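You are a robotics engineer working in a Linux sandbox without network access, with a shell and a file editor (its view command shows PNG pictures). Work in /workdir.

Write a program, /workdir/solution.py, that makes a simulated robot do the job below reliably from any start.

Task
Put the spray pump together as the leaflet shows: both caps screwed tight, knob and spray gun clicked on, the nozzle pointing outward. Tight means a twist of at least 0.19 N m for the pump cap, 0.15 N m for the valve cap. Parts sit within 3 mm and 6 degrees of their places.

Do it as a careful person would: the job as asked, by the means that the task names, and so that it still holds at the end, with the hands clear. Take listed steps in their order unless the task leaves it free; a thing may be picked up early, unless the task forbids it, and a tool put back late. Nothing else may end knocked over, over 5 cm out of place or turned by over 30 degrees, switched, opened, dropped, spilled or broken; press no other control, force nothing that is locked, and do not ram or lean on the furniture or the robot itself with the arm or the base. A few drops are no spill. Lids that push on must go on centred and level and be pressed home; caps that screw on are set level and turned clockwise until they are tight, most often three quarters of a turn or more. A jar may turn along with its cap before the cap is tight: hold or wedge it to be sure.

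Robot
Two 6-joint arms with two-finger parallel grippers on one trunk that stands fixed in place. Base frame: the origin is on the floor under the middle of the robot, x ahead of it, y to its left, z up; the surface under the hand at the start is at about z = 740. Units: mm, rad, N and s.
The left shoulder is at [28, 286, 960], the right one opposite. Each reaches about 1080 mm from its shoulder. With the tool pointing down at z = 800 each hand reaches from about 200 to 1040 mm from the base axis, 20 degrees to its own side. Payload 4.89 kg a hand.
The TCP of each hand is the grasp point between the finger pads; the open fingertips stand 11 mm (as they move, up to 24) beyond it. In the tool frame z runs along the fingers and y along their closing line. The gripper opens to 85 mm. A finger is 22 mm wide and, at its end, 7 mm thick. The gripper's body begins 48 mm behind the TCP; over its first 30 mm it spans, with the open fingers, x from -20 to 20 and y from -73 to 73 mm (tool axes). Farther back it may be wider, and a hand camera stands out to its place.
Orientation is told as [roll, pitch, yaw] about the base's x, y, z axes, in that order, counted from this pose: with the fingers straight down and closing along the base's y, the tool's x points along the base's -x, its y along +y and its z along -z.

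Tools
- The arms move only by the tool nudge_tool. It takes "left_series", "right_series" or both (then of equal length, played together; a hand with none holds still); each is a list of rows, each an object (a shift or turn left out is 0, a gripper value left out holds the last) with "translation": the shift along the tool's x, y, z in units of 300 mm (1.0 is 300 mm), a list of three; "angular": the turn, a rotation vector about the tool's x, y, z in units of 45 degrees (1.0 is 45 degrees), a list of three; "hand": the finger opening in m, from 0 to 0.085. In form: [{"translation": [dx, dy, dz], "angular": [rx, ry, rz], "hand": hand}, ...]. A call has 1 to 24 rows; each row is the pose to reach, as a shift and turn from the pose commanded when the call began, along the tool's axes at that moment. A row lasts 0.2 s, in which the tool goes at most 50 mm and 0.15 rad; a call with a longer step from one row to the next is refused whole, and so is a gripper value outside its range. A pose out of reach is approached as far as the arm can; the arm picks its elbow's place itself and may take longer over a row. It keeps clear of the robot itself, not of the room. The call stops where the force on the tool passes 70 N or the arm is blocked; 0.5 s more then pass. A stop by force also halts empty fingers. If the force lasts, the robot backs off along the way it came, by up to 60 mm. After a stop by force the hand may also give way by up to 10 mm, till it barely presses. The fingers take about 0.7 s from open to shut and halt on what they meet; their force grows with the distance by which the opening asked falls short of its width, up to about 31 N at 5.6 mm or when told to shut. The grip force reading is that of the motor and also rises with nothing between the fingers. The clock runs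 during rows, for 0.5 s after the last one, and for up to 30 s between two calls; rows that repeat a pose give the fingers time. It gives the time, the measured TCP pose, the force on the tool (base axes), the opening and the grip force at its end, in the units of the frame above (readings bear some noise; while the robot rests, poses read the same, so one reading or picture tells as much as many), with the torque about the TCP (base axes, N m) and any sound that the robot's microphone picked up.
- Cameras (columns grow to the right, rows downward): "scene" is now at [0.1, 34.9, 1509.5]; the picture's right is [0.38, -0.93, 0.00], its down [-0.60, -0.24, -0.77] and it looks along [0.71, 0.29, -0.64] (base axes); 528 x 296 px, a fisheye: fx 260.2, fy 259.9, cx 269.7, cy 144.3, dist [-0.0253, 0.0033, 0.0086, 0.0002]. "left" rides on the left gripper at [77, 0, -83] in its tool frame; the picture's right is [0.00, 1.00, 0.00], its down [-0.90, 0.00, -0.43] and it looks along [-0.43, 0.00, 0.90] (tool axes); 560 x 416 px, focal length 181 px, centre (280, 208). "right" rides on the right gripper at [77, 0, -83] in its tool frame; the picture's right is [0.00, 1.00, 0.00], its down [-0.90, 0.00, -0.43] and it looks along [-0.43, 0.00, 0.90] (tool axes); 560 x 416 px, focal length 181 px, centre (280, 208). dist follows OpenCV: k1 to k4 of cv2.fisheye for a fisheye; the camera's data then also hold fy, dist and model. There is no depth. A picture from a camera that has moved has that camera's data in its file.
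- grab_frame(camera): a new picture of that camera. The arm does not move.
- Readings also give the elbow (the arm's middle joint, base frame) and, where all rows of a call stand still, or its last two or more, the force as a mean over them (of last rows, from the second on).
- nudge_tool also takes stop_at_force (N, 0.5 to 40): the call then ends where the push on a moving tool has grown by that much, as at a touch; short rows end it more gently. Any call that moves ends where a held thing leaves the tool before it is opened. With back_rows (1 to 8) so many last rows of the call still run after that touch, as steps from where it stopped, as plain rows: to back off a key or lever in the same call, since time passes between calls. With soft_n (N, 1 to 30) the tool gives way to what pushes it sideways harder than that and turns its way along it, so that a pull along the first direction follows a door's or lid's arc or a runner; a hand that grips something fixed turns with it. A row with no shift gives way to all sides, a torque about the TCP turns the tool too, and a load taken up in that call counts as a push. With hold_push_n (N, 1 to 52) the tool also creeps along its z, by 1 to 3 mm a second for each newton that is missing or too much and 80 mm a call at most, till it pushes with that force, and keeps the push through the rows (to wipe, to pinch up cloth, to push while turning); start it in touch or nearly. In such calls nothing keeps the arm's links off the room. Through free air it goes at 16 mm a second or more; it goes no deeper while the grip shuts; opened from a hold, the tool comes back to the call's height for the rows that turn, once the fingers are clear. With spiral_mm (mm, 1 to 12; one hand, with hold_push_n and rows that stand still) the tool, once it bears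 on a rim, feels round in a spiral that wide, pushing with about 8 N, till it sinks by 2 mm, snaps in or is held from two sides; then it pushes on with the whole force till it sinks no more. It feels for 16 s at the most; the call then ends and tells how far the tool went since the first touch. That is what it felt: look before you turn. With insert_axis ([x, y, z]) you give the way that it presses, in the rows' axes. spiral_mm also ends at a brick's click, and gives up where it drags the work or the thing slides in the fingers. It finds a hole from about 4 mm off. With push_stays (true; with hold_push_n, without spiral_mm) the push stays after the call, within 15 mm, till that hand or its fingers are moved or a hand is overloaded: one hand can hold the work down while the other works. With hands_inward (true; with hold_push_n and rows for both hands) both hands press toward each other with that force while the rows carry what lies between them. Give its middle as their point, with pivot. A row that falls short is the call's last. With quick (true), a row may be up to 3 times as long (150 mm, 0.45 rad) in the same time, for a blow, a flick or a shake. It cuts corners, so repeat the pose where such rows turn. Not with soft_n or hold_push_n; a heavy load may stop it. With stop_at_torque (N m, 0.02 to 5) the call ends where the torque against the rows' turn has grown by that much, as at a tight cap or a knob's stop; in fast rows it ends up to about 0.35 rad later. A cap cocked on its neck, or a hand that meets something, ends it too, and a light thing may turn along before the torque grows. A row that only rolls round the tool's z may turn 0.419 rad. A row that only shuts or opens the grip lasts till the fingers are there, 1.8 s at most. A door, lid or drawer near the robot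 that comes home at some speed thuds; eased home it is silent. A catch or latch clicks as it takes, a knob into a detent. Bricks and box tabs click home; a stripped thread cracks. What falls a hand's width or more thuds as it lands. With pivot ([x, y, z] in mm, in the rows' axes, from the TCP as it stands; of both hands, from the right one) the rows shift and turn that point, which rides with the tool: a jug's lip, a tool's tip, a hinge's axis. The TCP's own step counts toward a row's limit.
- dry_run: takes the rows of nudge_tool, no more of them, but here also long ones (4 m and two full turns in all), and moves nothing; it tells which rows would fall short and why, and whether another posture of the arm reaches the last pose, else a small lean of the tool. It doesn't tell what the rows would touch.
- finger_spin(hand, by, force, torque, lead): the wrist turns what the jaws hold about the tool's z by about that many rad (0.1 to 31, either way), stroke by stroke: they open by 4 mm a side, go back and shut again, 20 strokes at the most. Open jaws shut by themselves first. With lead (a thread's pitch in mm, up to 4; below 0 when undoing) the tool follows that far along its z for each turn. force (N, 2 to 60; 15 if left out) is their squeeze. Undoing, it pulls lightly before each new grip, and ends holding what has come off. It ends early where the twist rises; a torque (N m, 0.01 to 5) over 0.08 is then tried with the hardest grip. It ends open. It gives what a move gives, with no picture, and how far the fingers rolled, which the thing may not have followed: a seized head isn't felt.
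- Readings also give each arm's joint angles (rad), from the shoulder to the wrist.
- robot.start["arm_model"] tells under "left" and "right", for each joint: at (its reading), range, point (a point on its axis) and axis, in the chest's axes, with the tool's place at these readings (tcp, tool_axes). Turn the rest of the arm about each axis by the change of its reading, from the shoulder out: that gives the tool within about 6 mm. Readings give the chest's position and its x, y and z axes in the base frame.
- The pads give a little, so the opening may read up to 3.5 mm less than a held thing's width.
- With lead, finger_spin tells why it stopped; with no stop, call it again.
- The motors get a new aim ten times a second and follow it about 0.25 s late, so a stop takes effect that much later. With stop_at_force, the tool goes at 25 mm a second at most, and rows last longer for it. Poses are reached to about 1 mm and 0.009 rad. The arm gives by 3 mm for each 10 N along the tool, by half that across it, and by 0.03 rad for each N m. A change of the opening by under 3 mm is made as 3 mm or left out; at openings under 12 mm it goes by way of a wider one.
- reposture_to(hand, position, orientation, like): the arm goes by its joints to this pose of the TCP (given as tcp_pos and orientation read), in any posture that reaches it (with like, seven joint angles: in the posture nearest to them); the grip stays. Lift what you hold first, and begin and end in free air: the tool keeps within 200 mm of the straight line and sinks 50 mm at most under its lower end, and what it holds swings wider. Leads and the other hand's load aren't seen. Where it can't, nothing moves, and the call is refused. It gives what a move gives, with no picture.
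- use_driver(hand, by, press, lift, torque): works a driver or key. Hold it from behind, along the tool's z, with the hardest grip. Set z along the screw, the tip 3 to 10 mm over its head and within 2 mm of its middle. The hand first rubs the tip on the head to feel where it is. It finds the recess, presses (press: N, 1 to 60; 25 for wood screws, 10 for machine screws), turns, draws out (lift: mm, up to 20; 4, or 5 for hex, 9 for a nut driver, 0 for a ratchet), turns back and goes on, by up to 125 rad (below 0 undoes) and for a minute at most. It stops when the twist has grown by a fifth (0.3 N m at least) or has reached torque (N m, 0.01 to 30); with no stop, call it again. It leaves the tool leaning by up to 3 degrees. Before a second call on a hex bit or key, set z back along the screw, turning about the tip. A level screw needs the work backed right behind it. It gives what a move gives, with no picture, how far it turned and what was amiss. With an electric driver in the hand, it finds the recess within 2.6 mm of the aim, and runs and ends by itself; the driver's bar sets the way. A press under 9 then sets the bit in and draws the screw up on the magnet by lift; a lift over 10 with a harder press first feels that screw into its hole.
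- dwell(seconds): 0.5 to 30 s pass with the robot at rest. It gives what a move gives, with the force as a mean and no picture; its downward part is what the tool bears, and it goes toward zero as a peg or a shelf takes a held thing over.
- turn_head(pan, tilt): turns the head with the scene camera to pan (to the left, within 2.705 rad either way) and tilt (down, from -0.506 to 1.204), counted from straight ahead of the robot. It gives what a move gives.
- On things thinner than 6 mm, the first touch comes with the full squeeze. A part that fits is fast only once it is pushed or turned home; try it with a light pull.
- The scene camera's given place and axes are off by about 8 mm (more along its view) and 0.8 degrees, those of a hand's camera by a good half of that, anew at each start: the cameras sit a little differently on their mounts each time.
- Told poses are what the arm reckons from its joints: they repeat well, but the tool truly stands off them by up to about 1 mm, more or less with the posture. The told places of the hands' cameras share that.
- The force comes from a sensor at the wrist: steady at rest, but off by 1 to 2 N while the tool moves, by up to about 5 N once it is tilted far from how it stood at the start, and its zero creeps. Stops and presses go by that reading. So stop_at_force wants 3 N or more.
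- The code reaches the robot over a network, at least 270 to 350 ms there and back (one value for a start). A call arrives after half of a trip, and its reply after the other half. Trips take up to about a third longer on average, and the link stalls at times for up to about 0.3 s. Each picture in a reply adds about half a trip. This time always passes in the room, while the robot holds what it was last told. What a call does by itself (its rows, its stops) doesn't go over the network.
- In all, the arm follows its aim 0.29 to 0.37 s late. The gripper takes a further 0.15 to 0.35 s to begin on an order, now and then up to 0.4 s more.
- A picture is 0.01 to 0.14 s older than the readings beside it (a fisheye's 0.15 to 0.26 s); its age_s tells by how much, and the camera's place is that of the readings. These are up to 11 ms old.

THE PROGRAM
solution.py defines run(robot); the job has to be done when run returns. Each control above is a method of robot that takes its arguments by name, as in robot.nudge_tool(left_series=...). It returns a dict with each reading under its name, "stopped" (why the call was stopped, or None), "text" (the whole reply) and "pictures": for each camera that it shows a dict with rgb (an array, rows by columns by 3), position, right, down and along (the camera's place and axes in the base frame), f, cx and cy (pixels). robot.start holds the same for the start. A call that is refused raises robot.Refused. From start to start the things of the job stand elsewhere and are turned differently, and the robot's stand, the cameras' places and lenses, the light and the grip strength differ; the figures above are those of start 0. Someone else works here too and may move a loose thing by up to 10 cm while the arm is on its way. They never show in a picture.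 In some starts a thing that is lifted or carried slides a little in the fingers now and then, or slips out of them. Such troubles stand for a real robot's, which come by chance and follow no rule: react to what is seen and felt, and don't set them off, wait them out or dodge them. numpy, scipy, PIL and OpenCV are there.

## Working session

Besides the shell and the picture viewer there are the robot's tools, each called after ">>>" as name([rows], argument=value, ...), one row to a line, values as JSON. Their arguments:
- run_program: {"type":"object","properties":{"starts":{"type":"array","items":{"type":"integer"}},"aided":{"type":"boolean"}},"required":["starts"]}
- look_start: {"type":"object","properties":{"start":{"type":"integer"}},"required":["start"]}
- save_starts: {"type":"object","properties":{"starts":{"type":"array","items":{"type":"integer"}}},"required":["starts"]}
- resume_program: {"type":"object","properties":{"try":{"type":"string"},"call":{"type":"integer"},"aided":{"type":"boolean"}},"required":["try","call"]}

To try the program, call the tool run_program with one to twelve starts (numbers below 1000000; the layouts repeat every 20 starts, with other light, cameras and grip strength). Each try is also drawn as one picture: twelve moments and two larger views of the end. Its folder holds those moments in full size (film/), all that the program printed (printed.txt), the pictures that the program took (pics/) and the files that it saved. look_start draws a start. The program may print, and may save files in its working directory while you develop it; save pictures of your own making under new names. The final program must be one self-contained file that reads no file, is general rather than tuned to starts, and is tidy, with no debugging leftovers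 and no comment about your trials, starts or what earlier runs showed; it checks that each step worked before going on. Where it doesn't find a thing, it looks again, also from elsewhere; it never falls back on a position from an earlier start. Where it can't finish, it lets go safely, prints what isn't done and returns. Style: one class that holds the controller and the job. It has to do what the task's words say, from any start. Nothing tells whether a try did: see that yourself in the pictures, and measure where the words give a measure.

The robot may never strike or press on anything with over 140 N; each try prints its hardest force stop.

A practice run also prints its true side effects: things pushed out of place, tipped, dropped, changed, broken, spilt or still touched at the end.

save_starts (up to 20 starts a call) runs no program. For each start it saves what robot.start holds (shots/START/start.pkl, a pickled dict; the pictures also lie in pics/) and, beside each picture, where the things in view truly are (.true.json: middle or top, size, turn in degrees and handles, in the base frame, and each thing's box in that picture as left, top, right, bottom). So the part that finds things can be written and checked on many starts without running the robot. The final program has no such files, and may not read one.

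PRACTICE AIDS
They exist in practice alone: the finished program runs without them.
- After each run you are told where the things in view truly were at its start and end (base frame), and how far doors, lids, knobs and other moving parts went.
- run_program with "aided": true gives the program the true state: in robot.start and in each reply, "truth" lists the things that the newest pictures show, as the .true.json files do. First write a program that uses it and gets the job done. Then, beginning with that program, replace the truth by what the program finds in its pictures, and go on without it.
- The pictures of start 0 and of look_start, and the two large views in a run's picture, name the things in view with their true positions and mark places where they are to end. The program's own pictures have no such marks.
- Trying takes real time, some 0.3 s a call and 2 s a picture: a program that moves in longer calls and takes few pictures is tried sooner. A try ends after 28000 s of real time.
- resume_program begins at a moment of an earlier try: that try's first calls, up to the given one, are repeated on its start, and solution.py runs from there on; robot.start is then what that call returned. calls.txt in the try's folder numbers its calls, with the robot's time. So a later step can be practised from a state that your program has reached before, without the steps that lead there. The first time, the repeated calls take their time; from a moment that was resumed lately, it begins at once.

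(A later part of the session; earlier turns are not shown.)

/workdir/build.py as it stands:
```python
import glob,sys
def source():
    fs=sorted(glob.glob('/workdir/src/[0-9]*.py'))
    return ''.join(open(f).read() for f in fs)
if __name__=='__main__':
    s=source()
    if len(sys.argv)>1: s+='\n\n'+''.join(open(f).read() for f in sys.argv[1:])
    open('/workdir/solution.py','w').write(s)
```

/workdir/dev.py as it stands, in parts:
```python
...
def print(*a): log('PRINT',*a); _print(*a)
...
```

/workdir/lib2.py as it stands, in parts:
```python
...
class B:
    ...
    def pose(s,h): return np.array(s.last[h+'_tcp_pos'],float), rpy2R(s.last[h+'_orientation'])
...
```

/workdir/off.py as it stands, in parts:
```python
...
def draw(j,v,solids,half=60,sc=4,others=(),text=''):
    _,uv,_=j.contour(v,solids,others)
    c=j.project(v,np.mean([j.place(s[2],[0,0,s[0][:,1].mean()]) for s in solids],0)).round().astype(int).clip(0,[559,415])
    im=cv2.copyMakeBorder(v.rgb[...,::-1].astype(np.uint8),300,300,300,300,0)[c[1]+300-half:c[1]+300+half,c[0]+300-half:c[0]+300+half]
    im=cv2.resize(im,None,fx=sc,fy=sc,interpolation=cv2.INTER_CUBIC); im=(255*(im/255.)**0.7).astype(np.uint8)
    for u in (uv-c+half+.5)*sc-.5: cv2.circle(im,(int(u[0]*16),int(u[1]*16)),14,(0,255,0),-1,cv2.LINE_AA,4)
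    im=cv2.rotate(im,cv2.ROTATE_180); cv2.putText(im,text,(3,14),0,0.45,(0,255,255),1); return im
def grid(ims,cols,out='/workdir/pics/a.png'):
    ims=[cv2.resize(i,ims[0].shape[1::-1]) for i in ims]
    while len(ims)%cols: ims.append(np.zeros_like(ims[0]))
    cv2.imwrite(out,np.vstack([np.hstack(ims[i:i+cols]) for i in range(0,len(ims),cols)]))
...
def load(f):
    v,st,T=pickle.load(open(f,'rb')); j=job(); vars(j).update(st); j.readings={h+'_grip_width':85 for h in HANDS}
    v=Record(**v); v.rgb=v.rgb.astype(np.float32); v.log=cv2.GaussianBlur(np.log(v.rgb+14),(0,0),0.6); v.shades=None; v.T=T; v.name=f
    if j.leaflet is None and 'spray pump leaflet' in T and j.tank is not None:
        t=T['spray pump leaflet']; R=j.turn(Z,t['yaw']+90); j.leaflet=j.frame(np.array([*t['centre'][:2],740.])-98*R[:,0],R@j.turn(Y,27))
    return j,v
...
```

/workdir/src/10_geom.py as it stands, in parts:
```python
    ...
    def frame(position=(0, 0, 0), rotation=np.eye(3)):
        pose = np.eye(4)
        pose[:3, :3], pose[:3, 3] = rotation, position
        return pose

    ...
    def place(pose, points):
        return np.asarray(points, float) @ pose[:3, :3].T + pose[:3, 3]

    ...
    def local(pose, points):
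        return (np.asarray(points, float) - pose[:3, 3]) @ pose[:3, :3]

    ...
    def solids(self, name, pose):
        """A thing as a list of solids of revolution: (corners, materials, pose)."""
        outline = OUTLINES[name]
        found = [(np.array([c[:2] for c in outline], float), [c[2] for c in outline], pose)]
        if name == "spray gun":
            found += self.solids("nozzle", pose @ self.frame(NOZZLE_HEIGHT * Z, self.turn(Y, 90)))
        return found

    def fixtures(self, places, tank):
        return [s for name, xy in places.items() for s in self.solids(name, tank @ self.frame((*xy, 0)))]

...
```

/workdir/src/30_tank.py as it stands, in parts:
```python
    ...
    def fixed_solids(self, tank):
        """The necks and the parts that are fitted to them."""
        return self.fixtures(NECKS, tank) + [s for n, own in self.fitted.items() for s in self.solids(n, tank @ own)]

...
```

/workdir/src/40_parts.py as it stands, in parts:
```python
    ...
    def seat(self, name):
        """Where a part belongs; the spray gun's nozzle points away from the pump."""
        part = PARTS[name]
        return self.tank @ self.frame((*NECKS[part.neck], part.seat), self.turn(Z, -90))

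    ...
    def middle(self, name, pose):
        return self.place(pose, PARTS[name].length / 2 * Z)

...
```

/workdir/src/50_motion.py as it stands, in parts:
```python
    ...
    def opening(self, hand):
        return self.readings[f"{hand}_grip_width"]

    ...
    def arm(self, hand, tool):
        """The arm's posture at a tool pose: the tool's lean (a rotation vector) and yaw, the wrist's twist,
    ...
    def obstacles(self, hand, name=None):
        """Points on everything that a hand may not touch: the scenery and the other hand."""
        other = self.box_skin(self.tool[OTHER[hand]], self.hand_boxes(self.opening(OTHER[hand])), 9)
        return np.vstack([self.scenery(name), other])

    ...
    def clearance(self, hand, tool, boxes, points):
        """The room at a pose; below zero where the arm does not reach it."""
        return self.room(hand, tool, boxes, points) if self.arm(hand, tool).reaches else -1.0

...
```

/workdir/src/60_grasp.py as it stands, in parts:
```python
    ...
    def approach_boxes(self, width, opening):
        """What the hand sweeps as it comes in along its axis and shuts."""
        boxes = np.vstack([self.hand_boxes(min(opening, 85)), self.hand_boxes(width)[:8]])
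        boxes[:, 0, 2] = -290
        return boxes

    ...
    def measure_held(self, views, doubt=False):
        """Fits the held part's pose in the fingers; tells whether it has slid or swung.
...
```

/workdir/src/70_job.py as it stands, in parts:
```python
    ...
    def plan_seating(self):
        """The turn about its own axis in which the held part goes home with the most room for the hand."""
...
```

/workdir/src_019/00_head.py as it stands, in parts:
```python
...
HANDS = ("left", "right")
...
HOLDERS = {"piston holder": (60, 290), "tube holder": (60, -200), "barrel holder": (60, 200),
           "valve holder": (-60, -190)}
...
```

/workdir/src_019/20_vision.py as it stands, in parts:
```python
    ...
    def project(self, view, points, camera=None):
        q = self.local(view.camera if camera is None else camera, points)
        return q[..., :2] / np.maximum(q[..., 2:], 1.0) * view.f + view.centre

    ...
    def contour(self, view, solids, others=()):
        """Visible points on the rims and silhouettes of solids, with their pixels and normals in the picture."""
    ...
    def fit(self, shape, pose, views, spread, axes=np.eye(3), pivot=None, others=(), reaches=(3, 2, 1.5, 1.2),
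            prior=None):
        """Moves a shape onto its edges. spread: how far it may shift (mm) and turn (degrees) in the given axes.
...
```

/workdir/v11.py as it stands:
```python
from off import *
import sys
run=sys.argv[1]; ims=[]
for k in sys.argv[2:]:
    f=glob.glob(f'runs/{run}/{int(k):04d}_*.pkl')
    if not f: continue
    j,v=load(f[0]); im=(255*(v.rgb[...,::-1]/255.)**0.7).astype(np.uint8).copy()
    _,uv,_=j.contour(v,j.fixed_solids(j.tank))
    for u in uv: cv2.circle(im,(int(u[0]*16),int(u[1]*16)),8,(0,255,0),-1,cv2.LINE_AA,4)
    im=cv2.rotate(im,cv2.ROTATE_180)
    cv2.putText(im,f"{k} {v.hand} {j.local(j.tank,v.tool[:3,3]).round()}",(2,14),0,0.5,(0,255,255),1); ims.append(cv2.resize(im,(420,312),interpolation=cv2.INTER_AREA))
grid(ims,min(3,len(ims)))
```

View /workdir/pics/a.png

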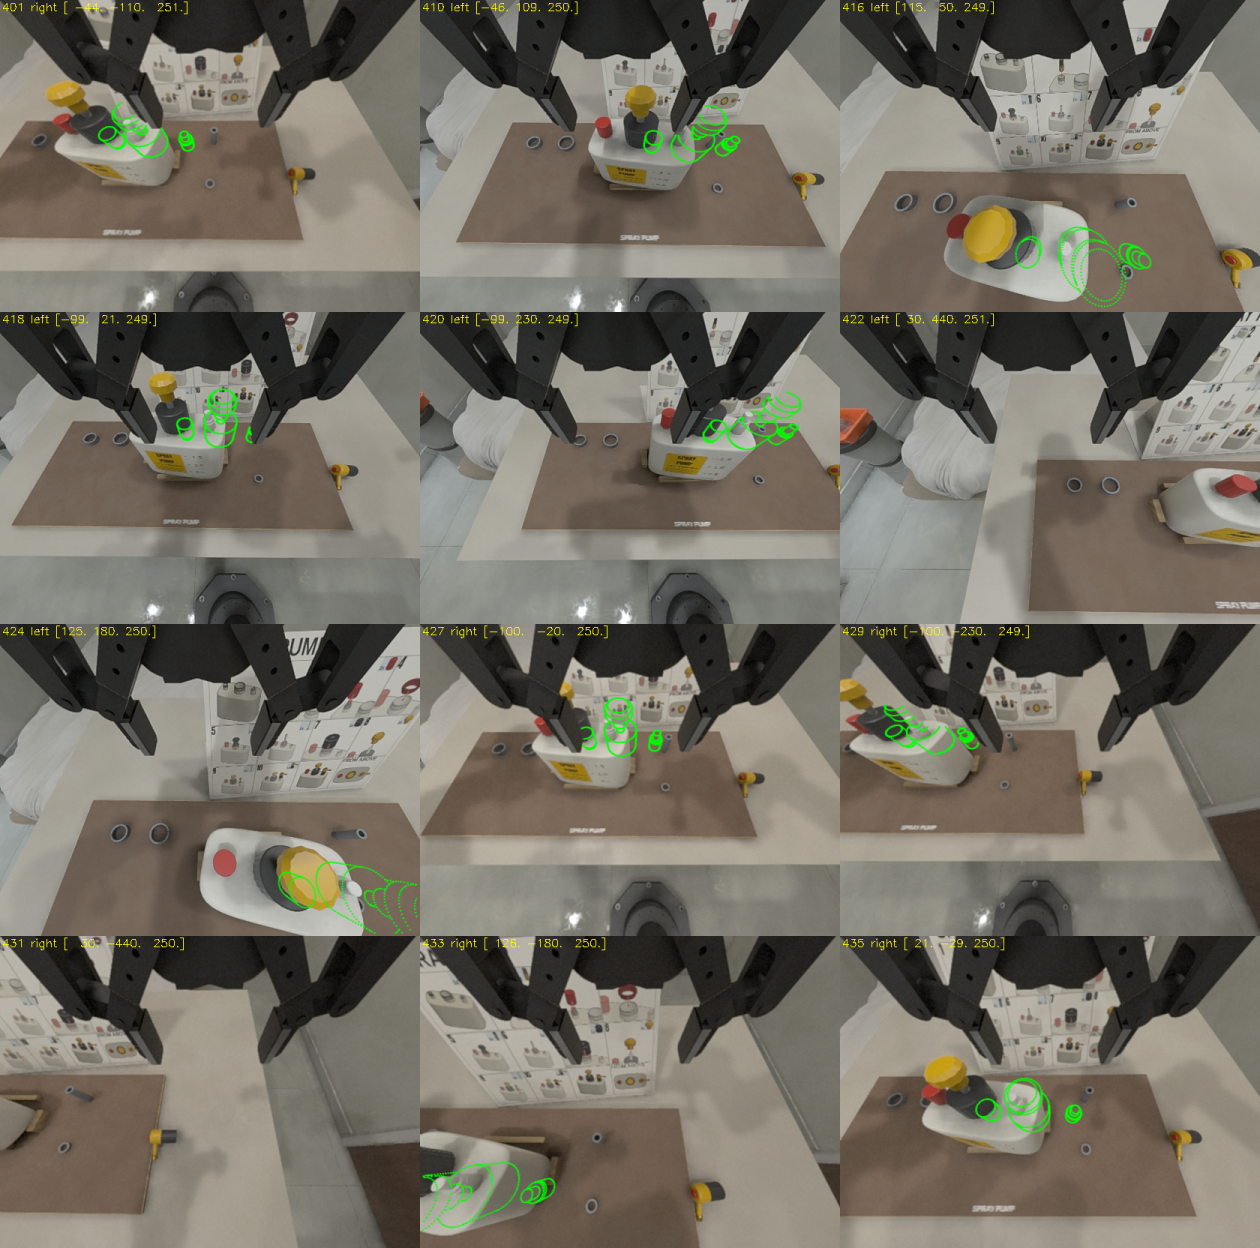

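```bash
cd /workdir; ls runs/019_start103/*.pkl | grep -v state | sed 's/.*\///' | awk -F_ '$1>325 && $1<402' | tr '\n' ' '; python3 v11.py 019_start103 336 338 340 343 348 352 369 371 374 376 388 397
```

```text
0334_inspect.pkl 0336_inspect.pkl 0338_pick.pkl 0340_pick.pkl 0343_pick.pkl 0348_hand_over.pkl 0352_hand_over.pkl 0369_pick.pkl 0371_pick.pkl 0374_look_from.pkl 0376_look_from.pkl 0378_pick.pkl 0380_pick.pkl 0383_pick.pkl 0385_pick.pkl 0388_look_from.pkl 0390_look_from.pkl 0392_pick.pkl 0394_pick.pkl 0397_look_from.pkl 0399_look_from.pkl 0401_look_from.pkl 
```

View /workdir/pics/a.png

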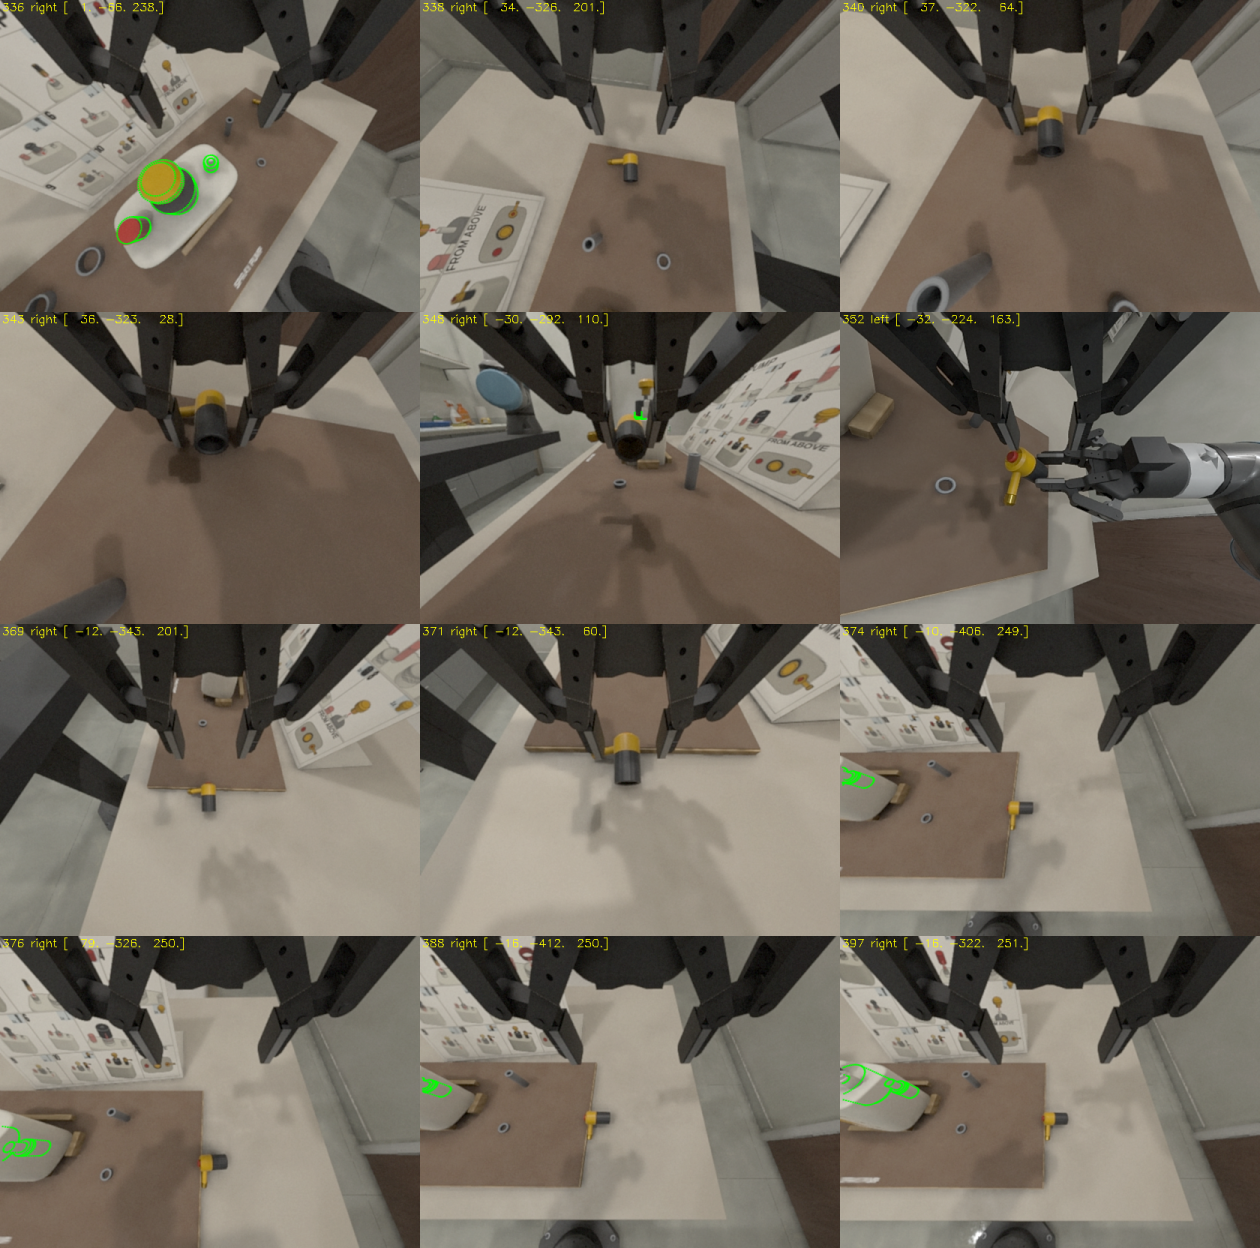

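```bash
cd /workdir; cat > v12.py <<'EOF'
from off import *
import sys
run=sys.argv[1]; ims=[]
for k in sys.argv[2:]:
    f=glob.glob(f'runs/{run}/{int(k):04d}_*.pkl')
    if not f: continue
    j,v=load(f[0]); im=(255*(v.rgb[...,::-1]/255.)**0.7).astype(np.uint8).copy()
    sol=j.fixed_solids(j.tank)+j.fixtures(HOLDERS,j.tank)
    if j.held: sol+=j.solids(j.held.name,j.tool[j.held.hand]@j.held.pose)
    _,uv,_=j.contour(v,sol)
    B=[(x,y,0) for x in np.arange(-180,141,10) for y in (-390,390)]+[(x,y,0) for x in (-180,140) for y in np.arange(-390,391,10)]
    P=j.place(j.tank,B); P=P[j.local(v.camera,P)[:,2]>10]
    for u in np.vstack([uv,j.project(v,P)]): cv2.circle(im,(int(u[0]*16),int(u[1]*16)),10,(0,255,0),-1,cv2.LINE_AA,4)
    im=cv2.rotate(im,cv2.ROTATE_180)
    cv2.putText(im,f"{k} {v.hand} {j.local(j.tank,v.tool[:3,3]).round()}",(2,14),0,0.5,(0,255,255),1); ims.append(im)
    print(k,{h:(j.local(j.tank,j.tool[h][:3,3]),j.local(j.tank,j.arm(h,j.tool[h]).housings),j.arm(h,j.tool[h]).twist) for h in HANDS})
grid(ims,min(2,len(ims)))
EOF
python3 v12.py 019_start103 348 352 369 376; grep -h "handover" runs/019_start1*/log.txt | cut -c1-170
```

```text
348 {'left': (array([-39.51, 399.17, 340.4 ]), array([[ -39.97,  398.19,  582.4 ],
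       [-129.84,  354.35,  582.05],
       [-185.52,  468.49,  582.05]]), np.float64(-24.463332019788936)), 'right': (array([ -29.9 , -291.51,  110.44]), array([[ -23.46, -462.29,  281.78],
       [-122.59, -455.01,  292.76],
       [-131.88, -581.67,  292.76]]), np.float64(96.05688818299996))}
352 {'left': (array([ -31.95, -223.51,  163.48]), array([[ -40.61,  -52.79,  334.77],
       [-128.68,  -21.54,  299.17],
       [ -86.22,   98.15,  299.17]]), np.float64(21.859935797083324)), 'right': (array([ -29.52, -290.76,  110.  ]), array([[ -22.69, -461.16,  281.7 ],
       [-121.84, -454.11,  292.64],
       [-130.86, -580.79,  292.64]]), np.float64(95.95778066248693))}
369 {'left': (array([-40.53, 399.94, 341.2 ]), array([[ -39.31,  399.5 ,  583.2 ],
       [-129.11,  355.51,  583.57],
       [-184.98,  469.56,  583.57]]), np.float64(-24.156546312197293)), 'right': (array([ -11.67, -343.44,  200.72]), array([[ -12.7 , -349.48,  442.64],
       [-111.81, -362.75,  441.89],
       [ -94.97, -488.62,  441.89]]), np.float64(85.61927516410469))}
376 {'left': (array([-40.64, 400.14, 341.2 ]), array([[ -39.41,  399.69,  583.2 ],
       [-129.2 ,  355.67,  583.57],
       [-185.11,  469.7 ,  583.57]]), np.float64(-24.180232214356238)), 'right': (array([  79.46, -326.02,  249.93]), array([[  80.65, -326.32,  491.92],
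       [ -18.24, -341.16,  492.39],
       [   0.61, -466.76,  492.39]]), np.float64(-6.621487592935637))}
[370 934s]  handover [ -29.9 -291.9   92.4] cost 0.9 0 [ 0.   0.  53.2] giver [45.1  0.  -0. ] 105 taker [-45.1  -0.    0. ] 29 0.4s
[349 916s]  handover [ -30.  -292.    92.3] cost 0.7 0 [ 0.   0.  53.2] giver [45. -0.  0.] -83 taker [-45.  -0.   0.] 28 0.3s
[378 985s]  handover [ -30.  -291.3   91.9] cost 0.7 0 [ 0.   0.  53.2] giver [45. -0.  0.] -83 taker [-45.  -0.   0.] 28 0.2s
[333 890s]  handover [ -30.  -231.9  132.4] cost 1.2 0 [ 0.   0.  53.2] giver [44.8 -0.   0. ] 107 taker [-44.8  -0.    0. ] 32 0.3s
[344 954s]  handover [ -29.9 -291.8   92. ] cost 0.8 0 [ 0.   0.  53.2] giver [45. -0.  0.] 96 taker [-45.  -0.   0.] 24 0.4s
[835 2566s]  handover [ -30.  -290.4   92.9] cost 0.7 0 [ 0.   0.  53.2] giver [44.9  0.  -0. ] -84 taker [-44.9  -0.    0. ] 24 0.2s
[334 905s]  handover [ -30.  -231.5  132.3] cost 1.1 0 [ 0.   0.  53.2] giver [45. -0.  0.] -83 taker [-45.  -0.   0.] 29 0.3s
[339 883s]  handover [ -29.9 -291.7   91.7] cost 0.8 0 [ 0.   0.  53.2] giver [45.1  0.  -0. ] 101 taker [-45.1  -0.    0. ] 28 0.3s
[209 540s]  handover [-30.6 310.8  58.3] cost 0.7 0 [  0.    0.  134.1] giver [-44.9   0.    0. ] 65 taker [44.9 -0.   0. ] -34 0.4s
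[375 990s]  handover [ -30.  -292.    91.9] cost 0.8 0 [ 0.   0.  53.2] giver [45.1 -0.   0. ] 101 taker [-45.1   0.    0. ] 27 0.4s
[361 921s]  handover [ -30.  -291.9   91.2] cost 0.7 0 [ 0.   0.  53.2] giver [45.  0. -0.] -84 taker [-45.   0.   0.] 24 0.3s
[337 846s]  handover [ -30.  -292.    91.7] cost 0.9 0 [ 0.   0.  53.2] giver [45. -0.  0.] 107 taker [-45.  -0.   0.] 31 0.3s
[327 809s]  handover [ -30.  -231.6  132.1] cost 1.0 0 [ 0.   0.  53.2] giver [45.1 -0.   0. ] -74 taker [-45.1  -0.    0. ] 30 0.3s
[337 838s]  handover [ -29.9 -232.7  131.7] cost 2.3 0 [ 0.   0.  55.2] giver [44.9 -0.   0. ] 97 taker [-44.9   0.    0. ] 29 0.4s
[326 853s]  handover [ -29.9 -292.3   91.8] cost 0.8 0 [ 0.   0.  53.2] giver [45.  0. -0.] 102 taker [-45.  -0.   0.] 30 0.3s
```

View /workdir/pics/a.png

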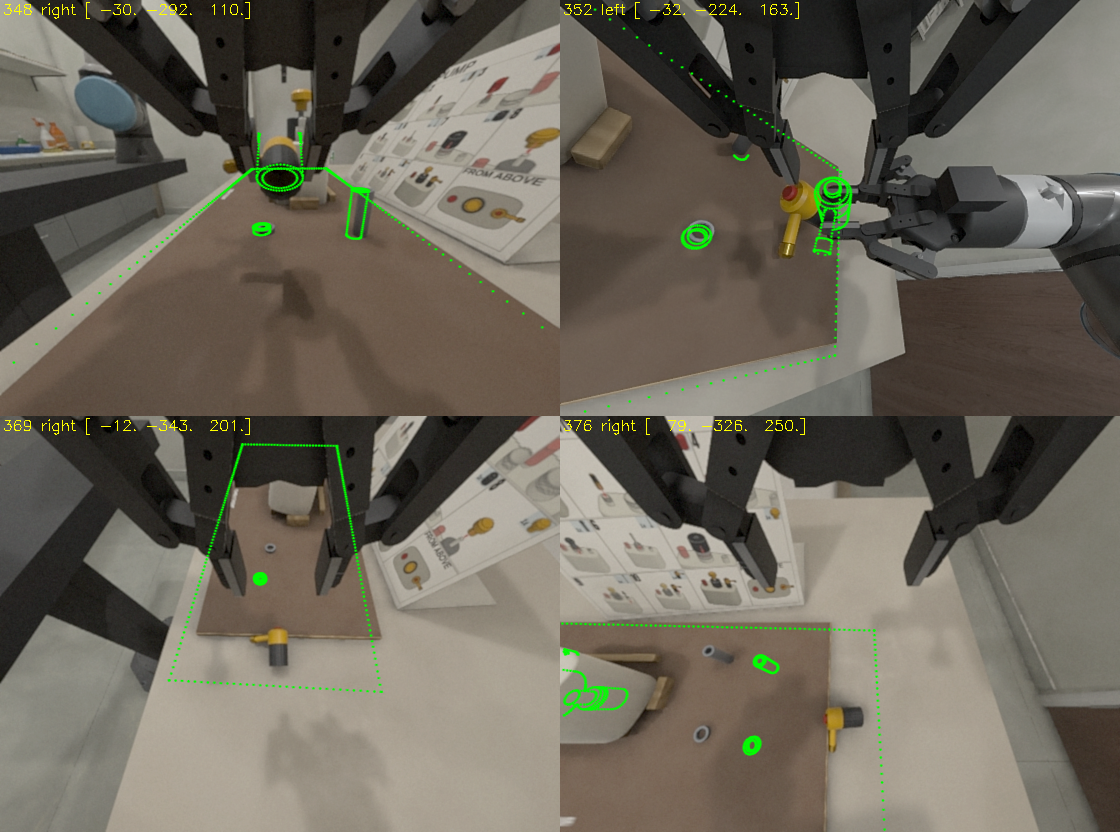

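```bash
cd /workdir; grep -h "feel False" runs/01[2-9]*/log.txt | cut -c1-120 | head -20; echo; grep -h "SLID" runs/019*/log.txt | cut -c1-120; cat > t18.py <<'EOF'
from off import *
import collections
R=collections.defaultdict(list); S=collections.defaultdict(list)
for f in sorted(glob.glob('runs/019_*/*_insert.pkl')):
    j,v=load(f); h=j.held.hand; j.readings[h+'_grip_width']=v.opening
    name,own=j.held.name,np.linalg.inv(j.held.pose)
    points, boxes = j.obstacles(h), j.approach_boxes(j.opening(h), j.opening(h) + 15)
    points = points[np.linalg.norm((points - j.seat(name)[:3, 3])[:, :2], axis=1) > 26]
    tool=j.frame(j.seat(name)[:3,3],j.plan_seating())@own
    R[name].append(round(j.clearance(h,tool,boxes,points),1))
    t,s=j.fit(j.fixed_solids,j.tank,[v],(1.5,1.5,0,0,0,1),others=j.solids(name,v.tool@j.held.pose),reaches=(2.5,1.5,1.2))
    S[name].append(round(s,2))
for n in R: print(n,R[n],S[n])
EOF
python3 t18.py
```

```text
[93 202s]  feel False foot [  0.1  66.7 119.9] F [0.2, 0.4, 4.7] [874.0, 902.0]
[157 392s]  feel False foot [  3.7   3.1 129.8] F [-0.5, -2.2, 3.4] [879.0, 898.0]
[237 550s]  feel False foot [  4.2   2.7 120.4] F [0.4, 0.2, 2.2] [874.0, 914.0]
[375 900s]  feel False foot [  3.8 -66.   10.5] F [0.4, -0.5, 1.0] [766.0, 903.0]
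[421 1018s]  feel False foot [  6.  -64.1  10.6] F [1.7, 0.2, -0.3] [767.0, 904.0]
[454 1101s]  feel False foot [  4.3 -67.1  12.1] F [0.3, -0.4, 2.9] [766.0, 902.0]
[493 1214s]  feel False foot [  3.8 -67.6  13.5] F [3.7, 0.1, 7.5] [766.0, 903.0]
[236 534s]  feel False foot [  1.8  -1.3 119.8] F [1.8, -0.2, 1.1] [874.0, 915.0]
[354 829s]  feel False foot [ -0.6 -65.1 115.7] F [3.3, -4.9, 2.1] [869.0, 930.0]
[107 254s]  feel False foot [ -0.5  69.3 119.5] F [0.9, -2.3, 4.9] [874.0, 902.0]
[297 710s]  feel False foot [ -2.1  -0.6 119.7] F [1.9, 0.9, 2.8] [874.0, 918.0]
[429 1034s]  feel False foot [  1.2 -66.3  10.6] F [0.2, -1.2, -0.2] [767.0, 904.0]
[468 1120s]  feel False foot [  1.9 -68.1  13.6] F [-0.5, 2.3, 6.3] [766.0, 902.0]
[501 1195s]  feel False foot [  0.3 -64.6  10.2] F [1.6, -3.1, 0.8] [767.0, 903.0]
[177 434s]  feel False foot [  0.9   1.3 128.8] F [0.1, -0.4, 0.4] [879.0, 897.0]
[396 961s]  feel False foot [ -0.9 -67.7 117.4] F [0.5, 1.5, 5.2] [869.0, 930.0]
[181 408s]  feel False foot [  0.6   0.1 129. ] F [1.1, 1.4, 3.4] [881.0, 895.0]
[254 548s]  feel False foot [  3.2  -1.1 120.6] F [-0.3, 0.2, 2.9] [874.0, 914.0]
[194 532s]  feel False foot [  0.7  67.3 120.2] F [0.5, 1.1, 5.9] [874.0, 902.0]
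[248 690s]  feel False foot [  0.4  -0.1 129.2] F [-1.0, 0.2, 2.3] [881.0, 894.0]

[385 969s]  held spray gun SLID [0.2 0.2 3.9]
[394 1025s]  held spray gun SLID [0.4 0.1 5.9]
[352 972s]  held spray gun SLID [-2.4 -0.1  7.8]
[842 2579s]  held spray gun SLID [-4.5 -0.3 14.6]
relief valve [14.9, 19.2, 15.1, 17.1, 18.8, 16.3, 15.5, 18.1, 15.1, 14.8, 17.6, 17.5] [0.73, 0.69, 0.72, 0.61, 0.75, 0.69, 0.74, 0.69, 0.82, 0.7, 0.72, 0.72]
valve cap [11.6, 13.7, 11.5, 13.3, 13.8, 12.1, 14.1, 13.8, 11.5, 10.9, 14.6, 14.1] [0.65, 0.64, 0.62, 0.54, 0.73, 0.63, 0.69, 0.63, 0.67, 0.7, 0.7, 0.64]
gasket [12.7, 20.2, 15.7, 12.3, 11.7, 13.5, 12.8, 14.5, 12.7, 15.0, 18.1, 10.4] [0.57, 0.65, 0.49, 0.49, 0.35, 0.39, 0.43, 0.38, 0.51, 0.54, 0.57, 0.66]
barrel [14.7, 14.4, 10.5, 13.3, 16.1, 13.3, 14.1, 13.1, 14.9, 16.2, 15.6, 15.6] [0.77, 0.62, 0.68, 0.67, 0.72, 0.51, 0.57, 0.61, 0.59, 0.69, 0.88, 0.82]
piston [25.0, 25.0, 18.7, 25.0, 25.0, 25.0, 25.0, 25.0, 25.0, 25.0, 25.0, 25.0] [0.74, 0.62, 0.64, 0.78, 0.71, 0.54, 0.81, 0.62, 0.69, 0.78, 0.83, 0.83]
pump cap [14.1, 11.0, 13.9, 15.0, 11.4, 11.5, 13.4, 10.1, 10.2, 16.4, 14.5, 10.8] [0.67, 0.64, 0.57, 0.69, 0.72, 0.55, 0.52, 0.57, 0.62, 0.72, 0.78, 0.73]
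knob [25.0, 25.0, 25.0, 25.0, 25.0, 25.0, 25.0, 25.0, 25.0, 25.0, 25.0, 25.0] [0.76, 0.57, 0.64, 0.68, 0.65, 0.76, 0.8, 0.72, 0.87, 0.77, 0.87, 0.87]
suction tube [14.0, 15.7, 10.6, 16.2, 14.4, 15.5, 16.8, 15.6, 14.2, 12.1, 13.8, 14.5] [0.83, 0.73, 0.7, 0.58, 0.74, 0.8, 0.85, 0.74, 0.83, 0.77, 0.86, 0.8]
spray gun [24.5, 23.9, 25.0, 25.0, 23.7, 17.8, 24.4, 24.5, 24.9, 24.7, 24.1, 25.0, 24.4, 24.1] [0.43, 0.52, 0.44, 0.47, 0.32, 0.14, 0.55, 0.24, 0.44, 0.4, 0.45, 0.4, 0.56, 0.48]
```

```bash
cd /workdir; cat > t19.py <<'EOF'
from off import *
import copy
ims=[]
for d in sorted(glob.glob('runs/019_*')):
    fs=sorted(glob.glob(d+'/*_hand_over.pkl')); L=[load(f) for f in fs]
    for (j0,g),(j,t) in zip(L[:-1],L[1:]):
        if g.hand==t.hand or g.hand!=j.held.hand: continue
        h=j.held.hand; j.readings[h+'_grip_width']=g.opening; o=j.held.pose.copy(); n=j.held.name
        def rep(p): c=p@np.linalg.inv(o); return f"{j.middle(n,p)-j.middle(n,o)} {Rotation.from_matrix(c[:3,:3]).as_rotvec(degrees=True)}"
        j.measure_held([g],True); a=rep(j.held.pose); j.held.pose=o.copy()
        j.measure_held([t,g],True); b=rep(j.held.pose); pose=j.tool[h]@j.held.pose
        p2,s=j.fit(lambda p:j.solids(n,p),pose,[t],(1.5,1.5,1,1.5,1.5,3),pose[:3,:3],j.middle(n,pose),reaches=(5,3,2,1.5,1.2))
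        print(t.name[9:22],n[-4:],'| giver',a,'| both',b,'| fit',rep(np.linalg.inv(j.tool[h])@p2),'%.2f'%s)
        if '103' in d: ims+=[draw(j,g,j.solids(n,pose),70,3),draw(j,t,j.solids(n,pose),70,3),draw(j,t,j.solids(n,p2),70,3)]
grid(ims,3)
EOF
python3 t19.py
```

```text
start100/0377  gun | giver [-0.03  0.37 -0.6 ] [ 1.3   0.08 -0.18] | both [-0.31  0.06  1.01] [0.01 0.36 0.16] | fit [-0.05  0.06  1.45] [-0.42 -0.42  0.59] 0.72
start101/0356  gun | giver [-0.65 -0.5  -0.72] [-0.4   0.29 -0.38] | both [-0.98 -0.33  0.02] [ 0.29  0.28 -0.06] | fit [-1.11  0.2   0.4 ] [0.38 0.2  0.06] 0.71
start101/0386  gun | giver [-0.39 -0.4  -0.92] [0.06 0.35 0.06] | both [-0.42 -0.06 -0.71] [0.52 0.31 0.47] | fit [-0.4   0.79 -0.28] [0.3  0.47 0.08] 0.74
start102/0339  gun | giver [0.17 0.49 0.58] [ 1.11 -0.04  0.06] | both [0.19 0.66 0.56] [ 0.38 -0.06 -0.31] | fit [0.35 0.59 1.09] [ 3.18 -1.14 -0.36] 0.70
start103/0352  gun | giver [-0.08  0.39 -0.44] [ 1.03  0.04 -0.49] | both [ 1.75  0.11 22.96] [ 2.45 29.89 -1.16] | fit [ 2.15 -0.11 23.33] [ 2.76 28.95 -1.77] 0.80
start103/0842  gun | giver [-2.24 -0.11  8.75] [1.52 7.52 0.38] | both [-4.64 -0.07 11.72] [-1.28  5.4   0.46] | fit [-4.3  -0.14 11.84] [-1.11  5.77  0.27] 0.56
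start104/0340  gun | giver [-0.31 -0.25 -0.23] [-0.23  0.13 -0.07] | both [-0.25 -0.2  -0.39] [-0.12  0.16  0.05] | fit [-0.31 -0.16 -0.41] [-0.04  0.13  0.39] 0.75
start105/0346  gun | giver [ 0.14 -0.44  0.48] [-1.97 -0.08 -0.1 ] | both [-0.02 -0.64  1.57] [-0.75  0.38  0.06] | fit [ 0.49 -0.69  2.23] [-1.33 -0.66  0.48] 0.62
start106/0217 ston | giver [0.26 0.2  0.62] [-0.67 -0.05  0.11] | both [0.27 0.49 2.16] [-2.3   0.15 -0.3 ] | fit [-0.12  1.69  2.26] [-2.3   0.26  0.24] 0.72
start106/0382  gun | giver [ 0.06 -0.19 -0.29] [-1.01 -0.02 -0.16] | both [-0.12 -0.46  0.03] [-3.   -0.02  0.43] | fit [ 0.06 -0.7   0.62] [-3.55 -1.31  0.39] 0.70
start107/0368  gun | giver [-0.52  0.26 -1.34] [-0.02  0.21 -0.05] | both [-0.79  0.51 -0.54] [-0.61  0.31  0.2 ] | fit [-0.46  0.77 -0.22] [-0.41  0.32  0.34] 0.71
start108/0345  gun | giver [ 0.18 -0.02  0.46] [-0.01 -0.14  0.09] | both [ 0.16 -0.07  0.47] [ 0.03 -0.29  0.17] | fit [ 0.36 -0.05  0.62] [ 0.05 -0.89  0.37] 0.73
start109/0333  gun | giver [-0.3   0.3  -0.91] [0.28 0.23 0.07] | both [-0.74  0.06  0.29] [ 0.13  0.24 -0.1 ] | fit [-0.74  0.38  0.75] [0.04 0.22 0.31] 0.73
start110/0343  gun | giver [-0.01  0.18 -0.17] [ 0.75 -0.01 -0.01] | both [-0.44 -0.19  1.05] [-2.94  0.43  0.44] | fit [-0.5  -0.16  1.9 ] [-3.78 -1.17  0.62] 0.79
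start111/0334  gun | giver [ 0.14 -0.69  0.3 ] [-2.77 -0.04  0.11] | both [-0.21 -0.54  1.63] [-2.38  0.37 -0.31] | fit [-0.03 -0.44  1.96] [-2.73 -0.36 -0.04] 0.80
```

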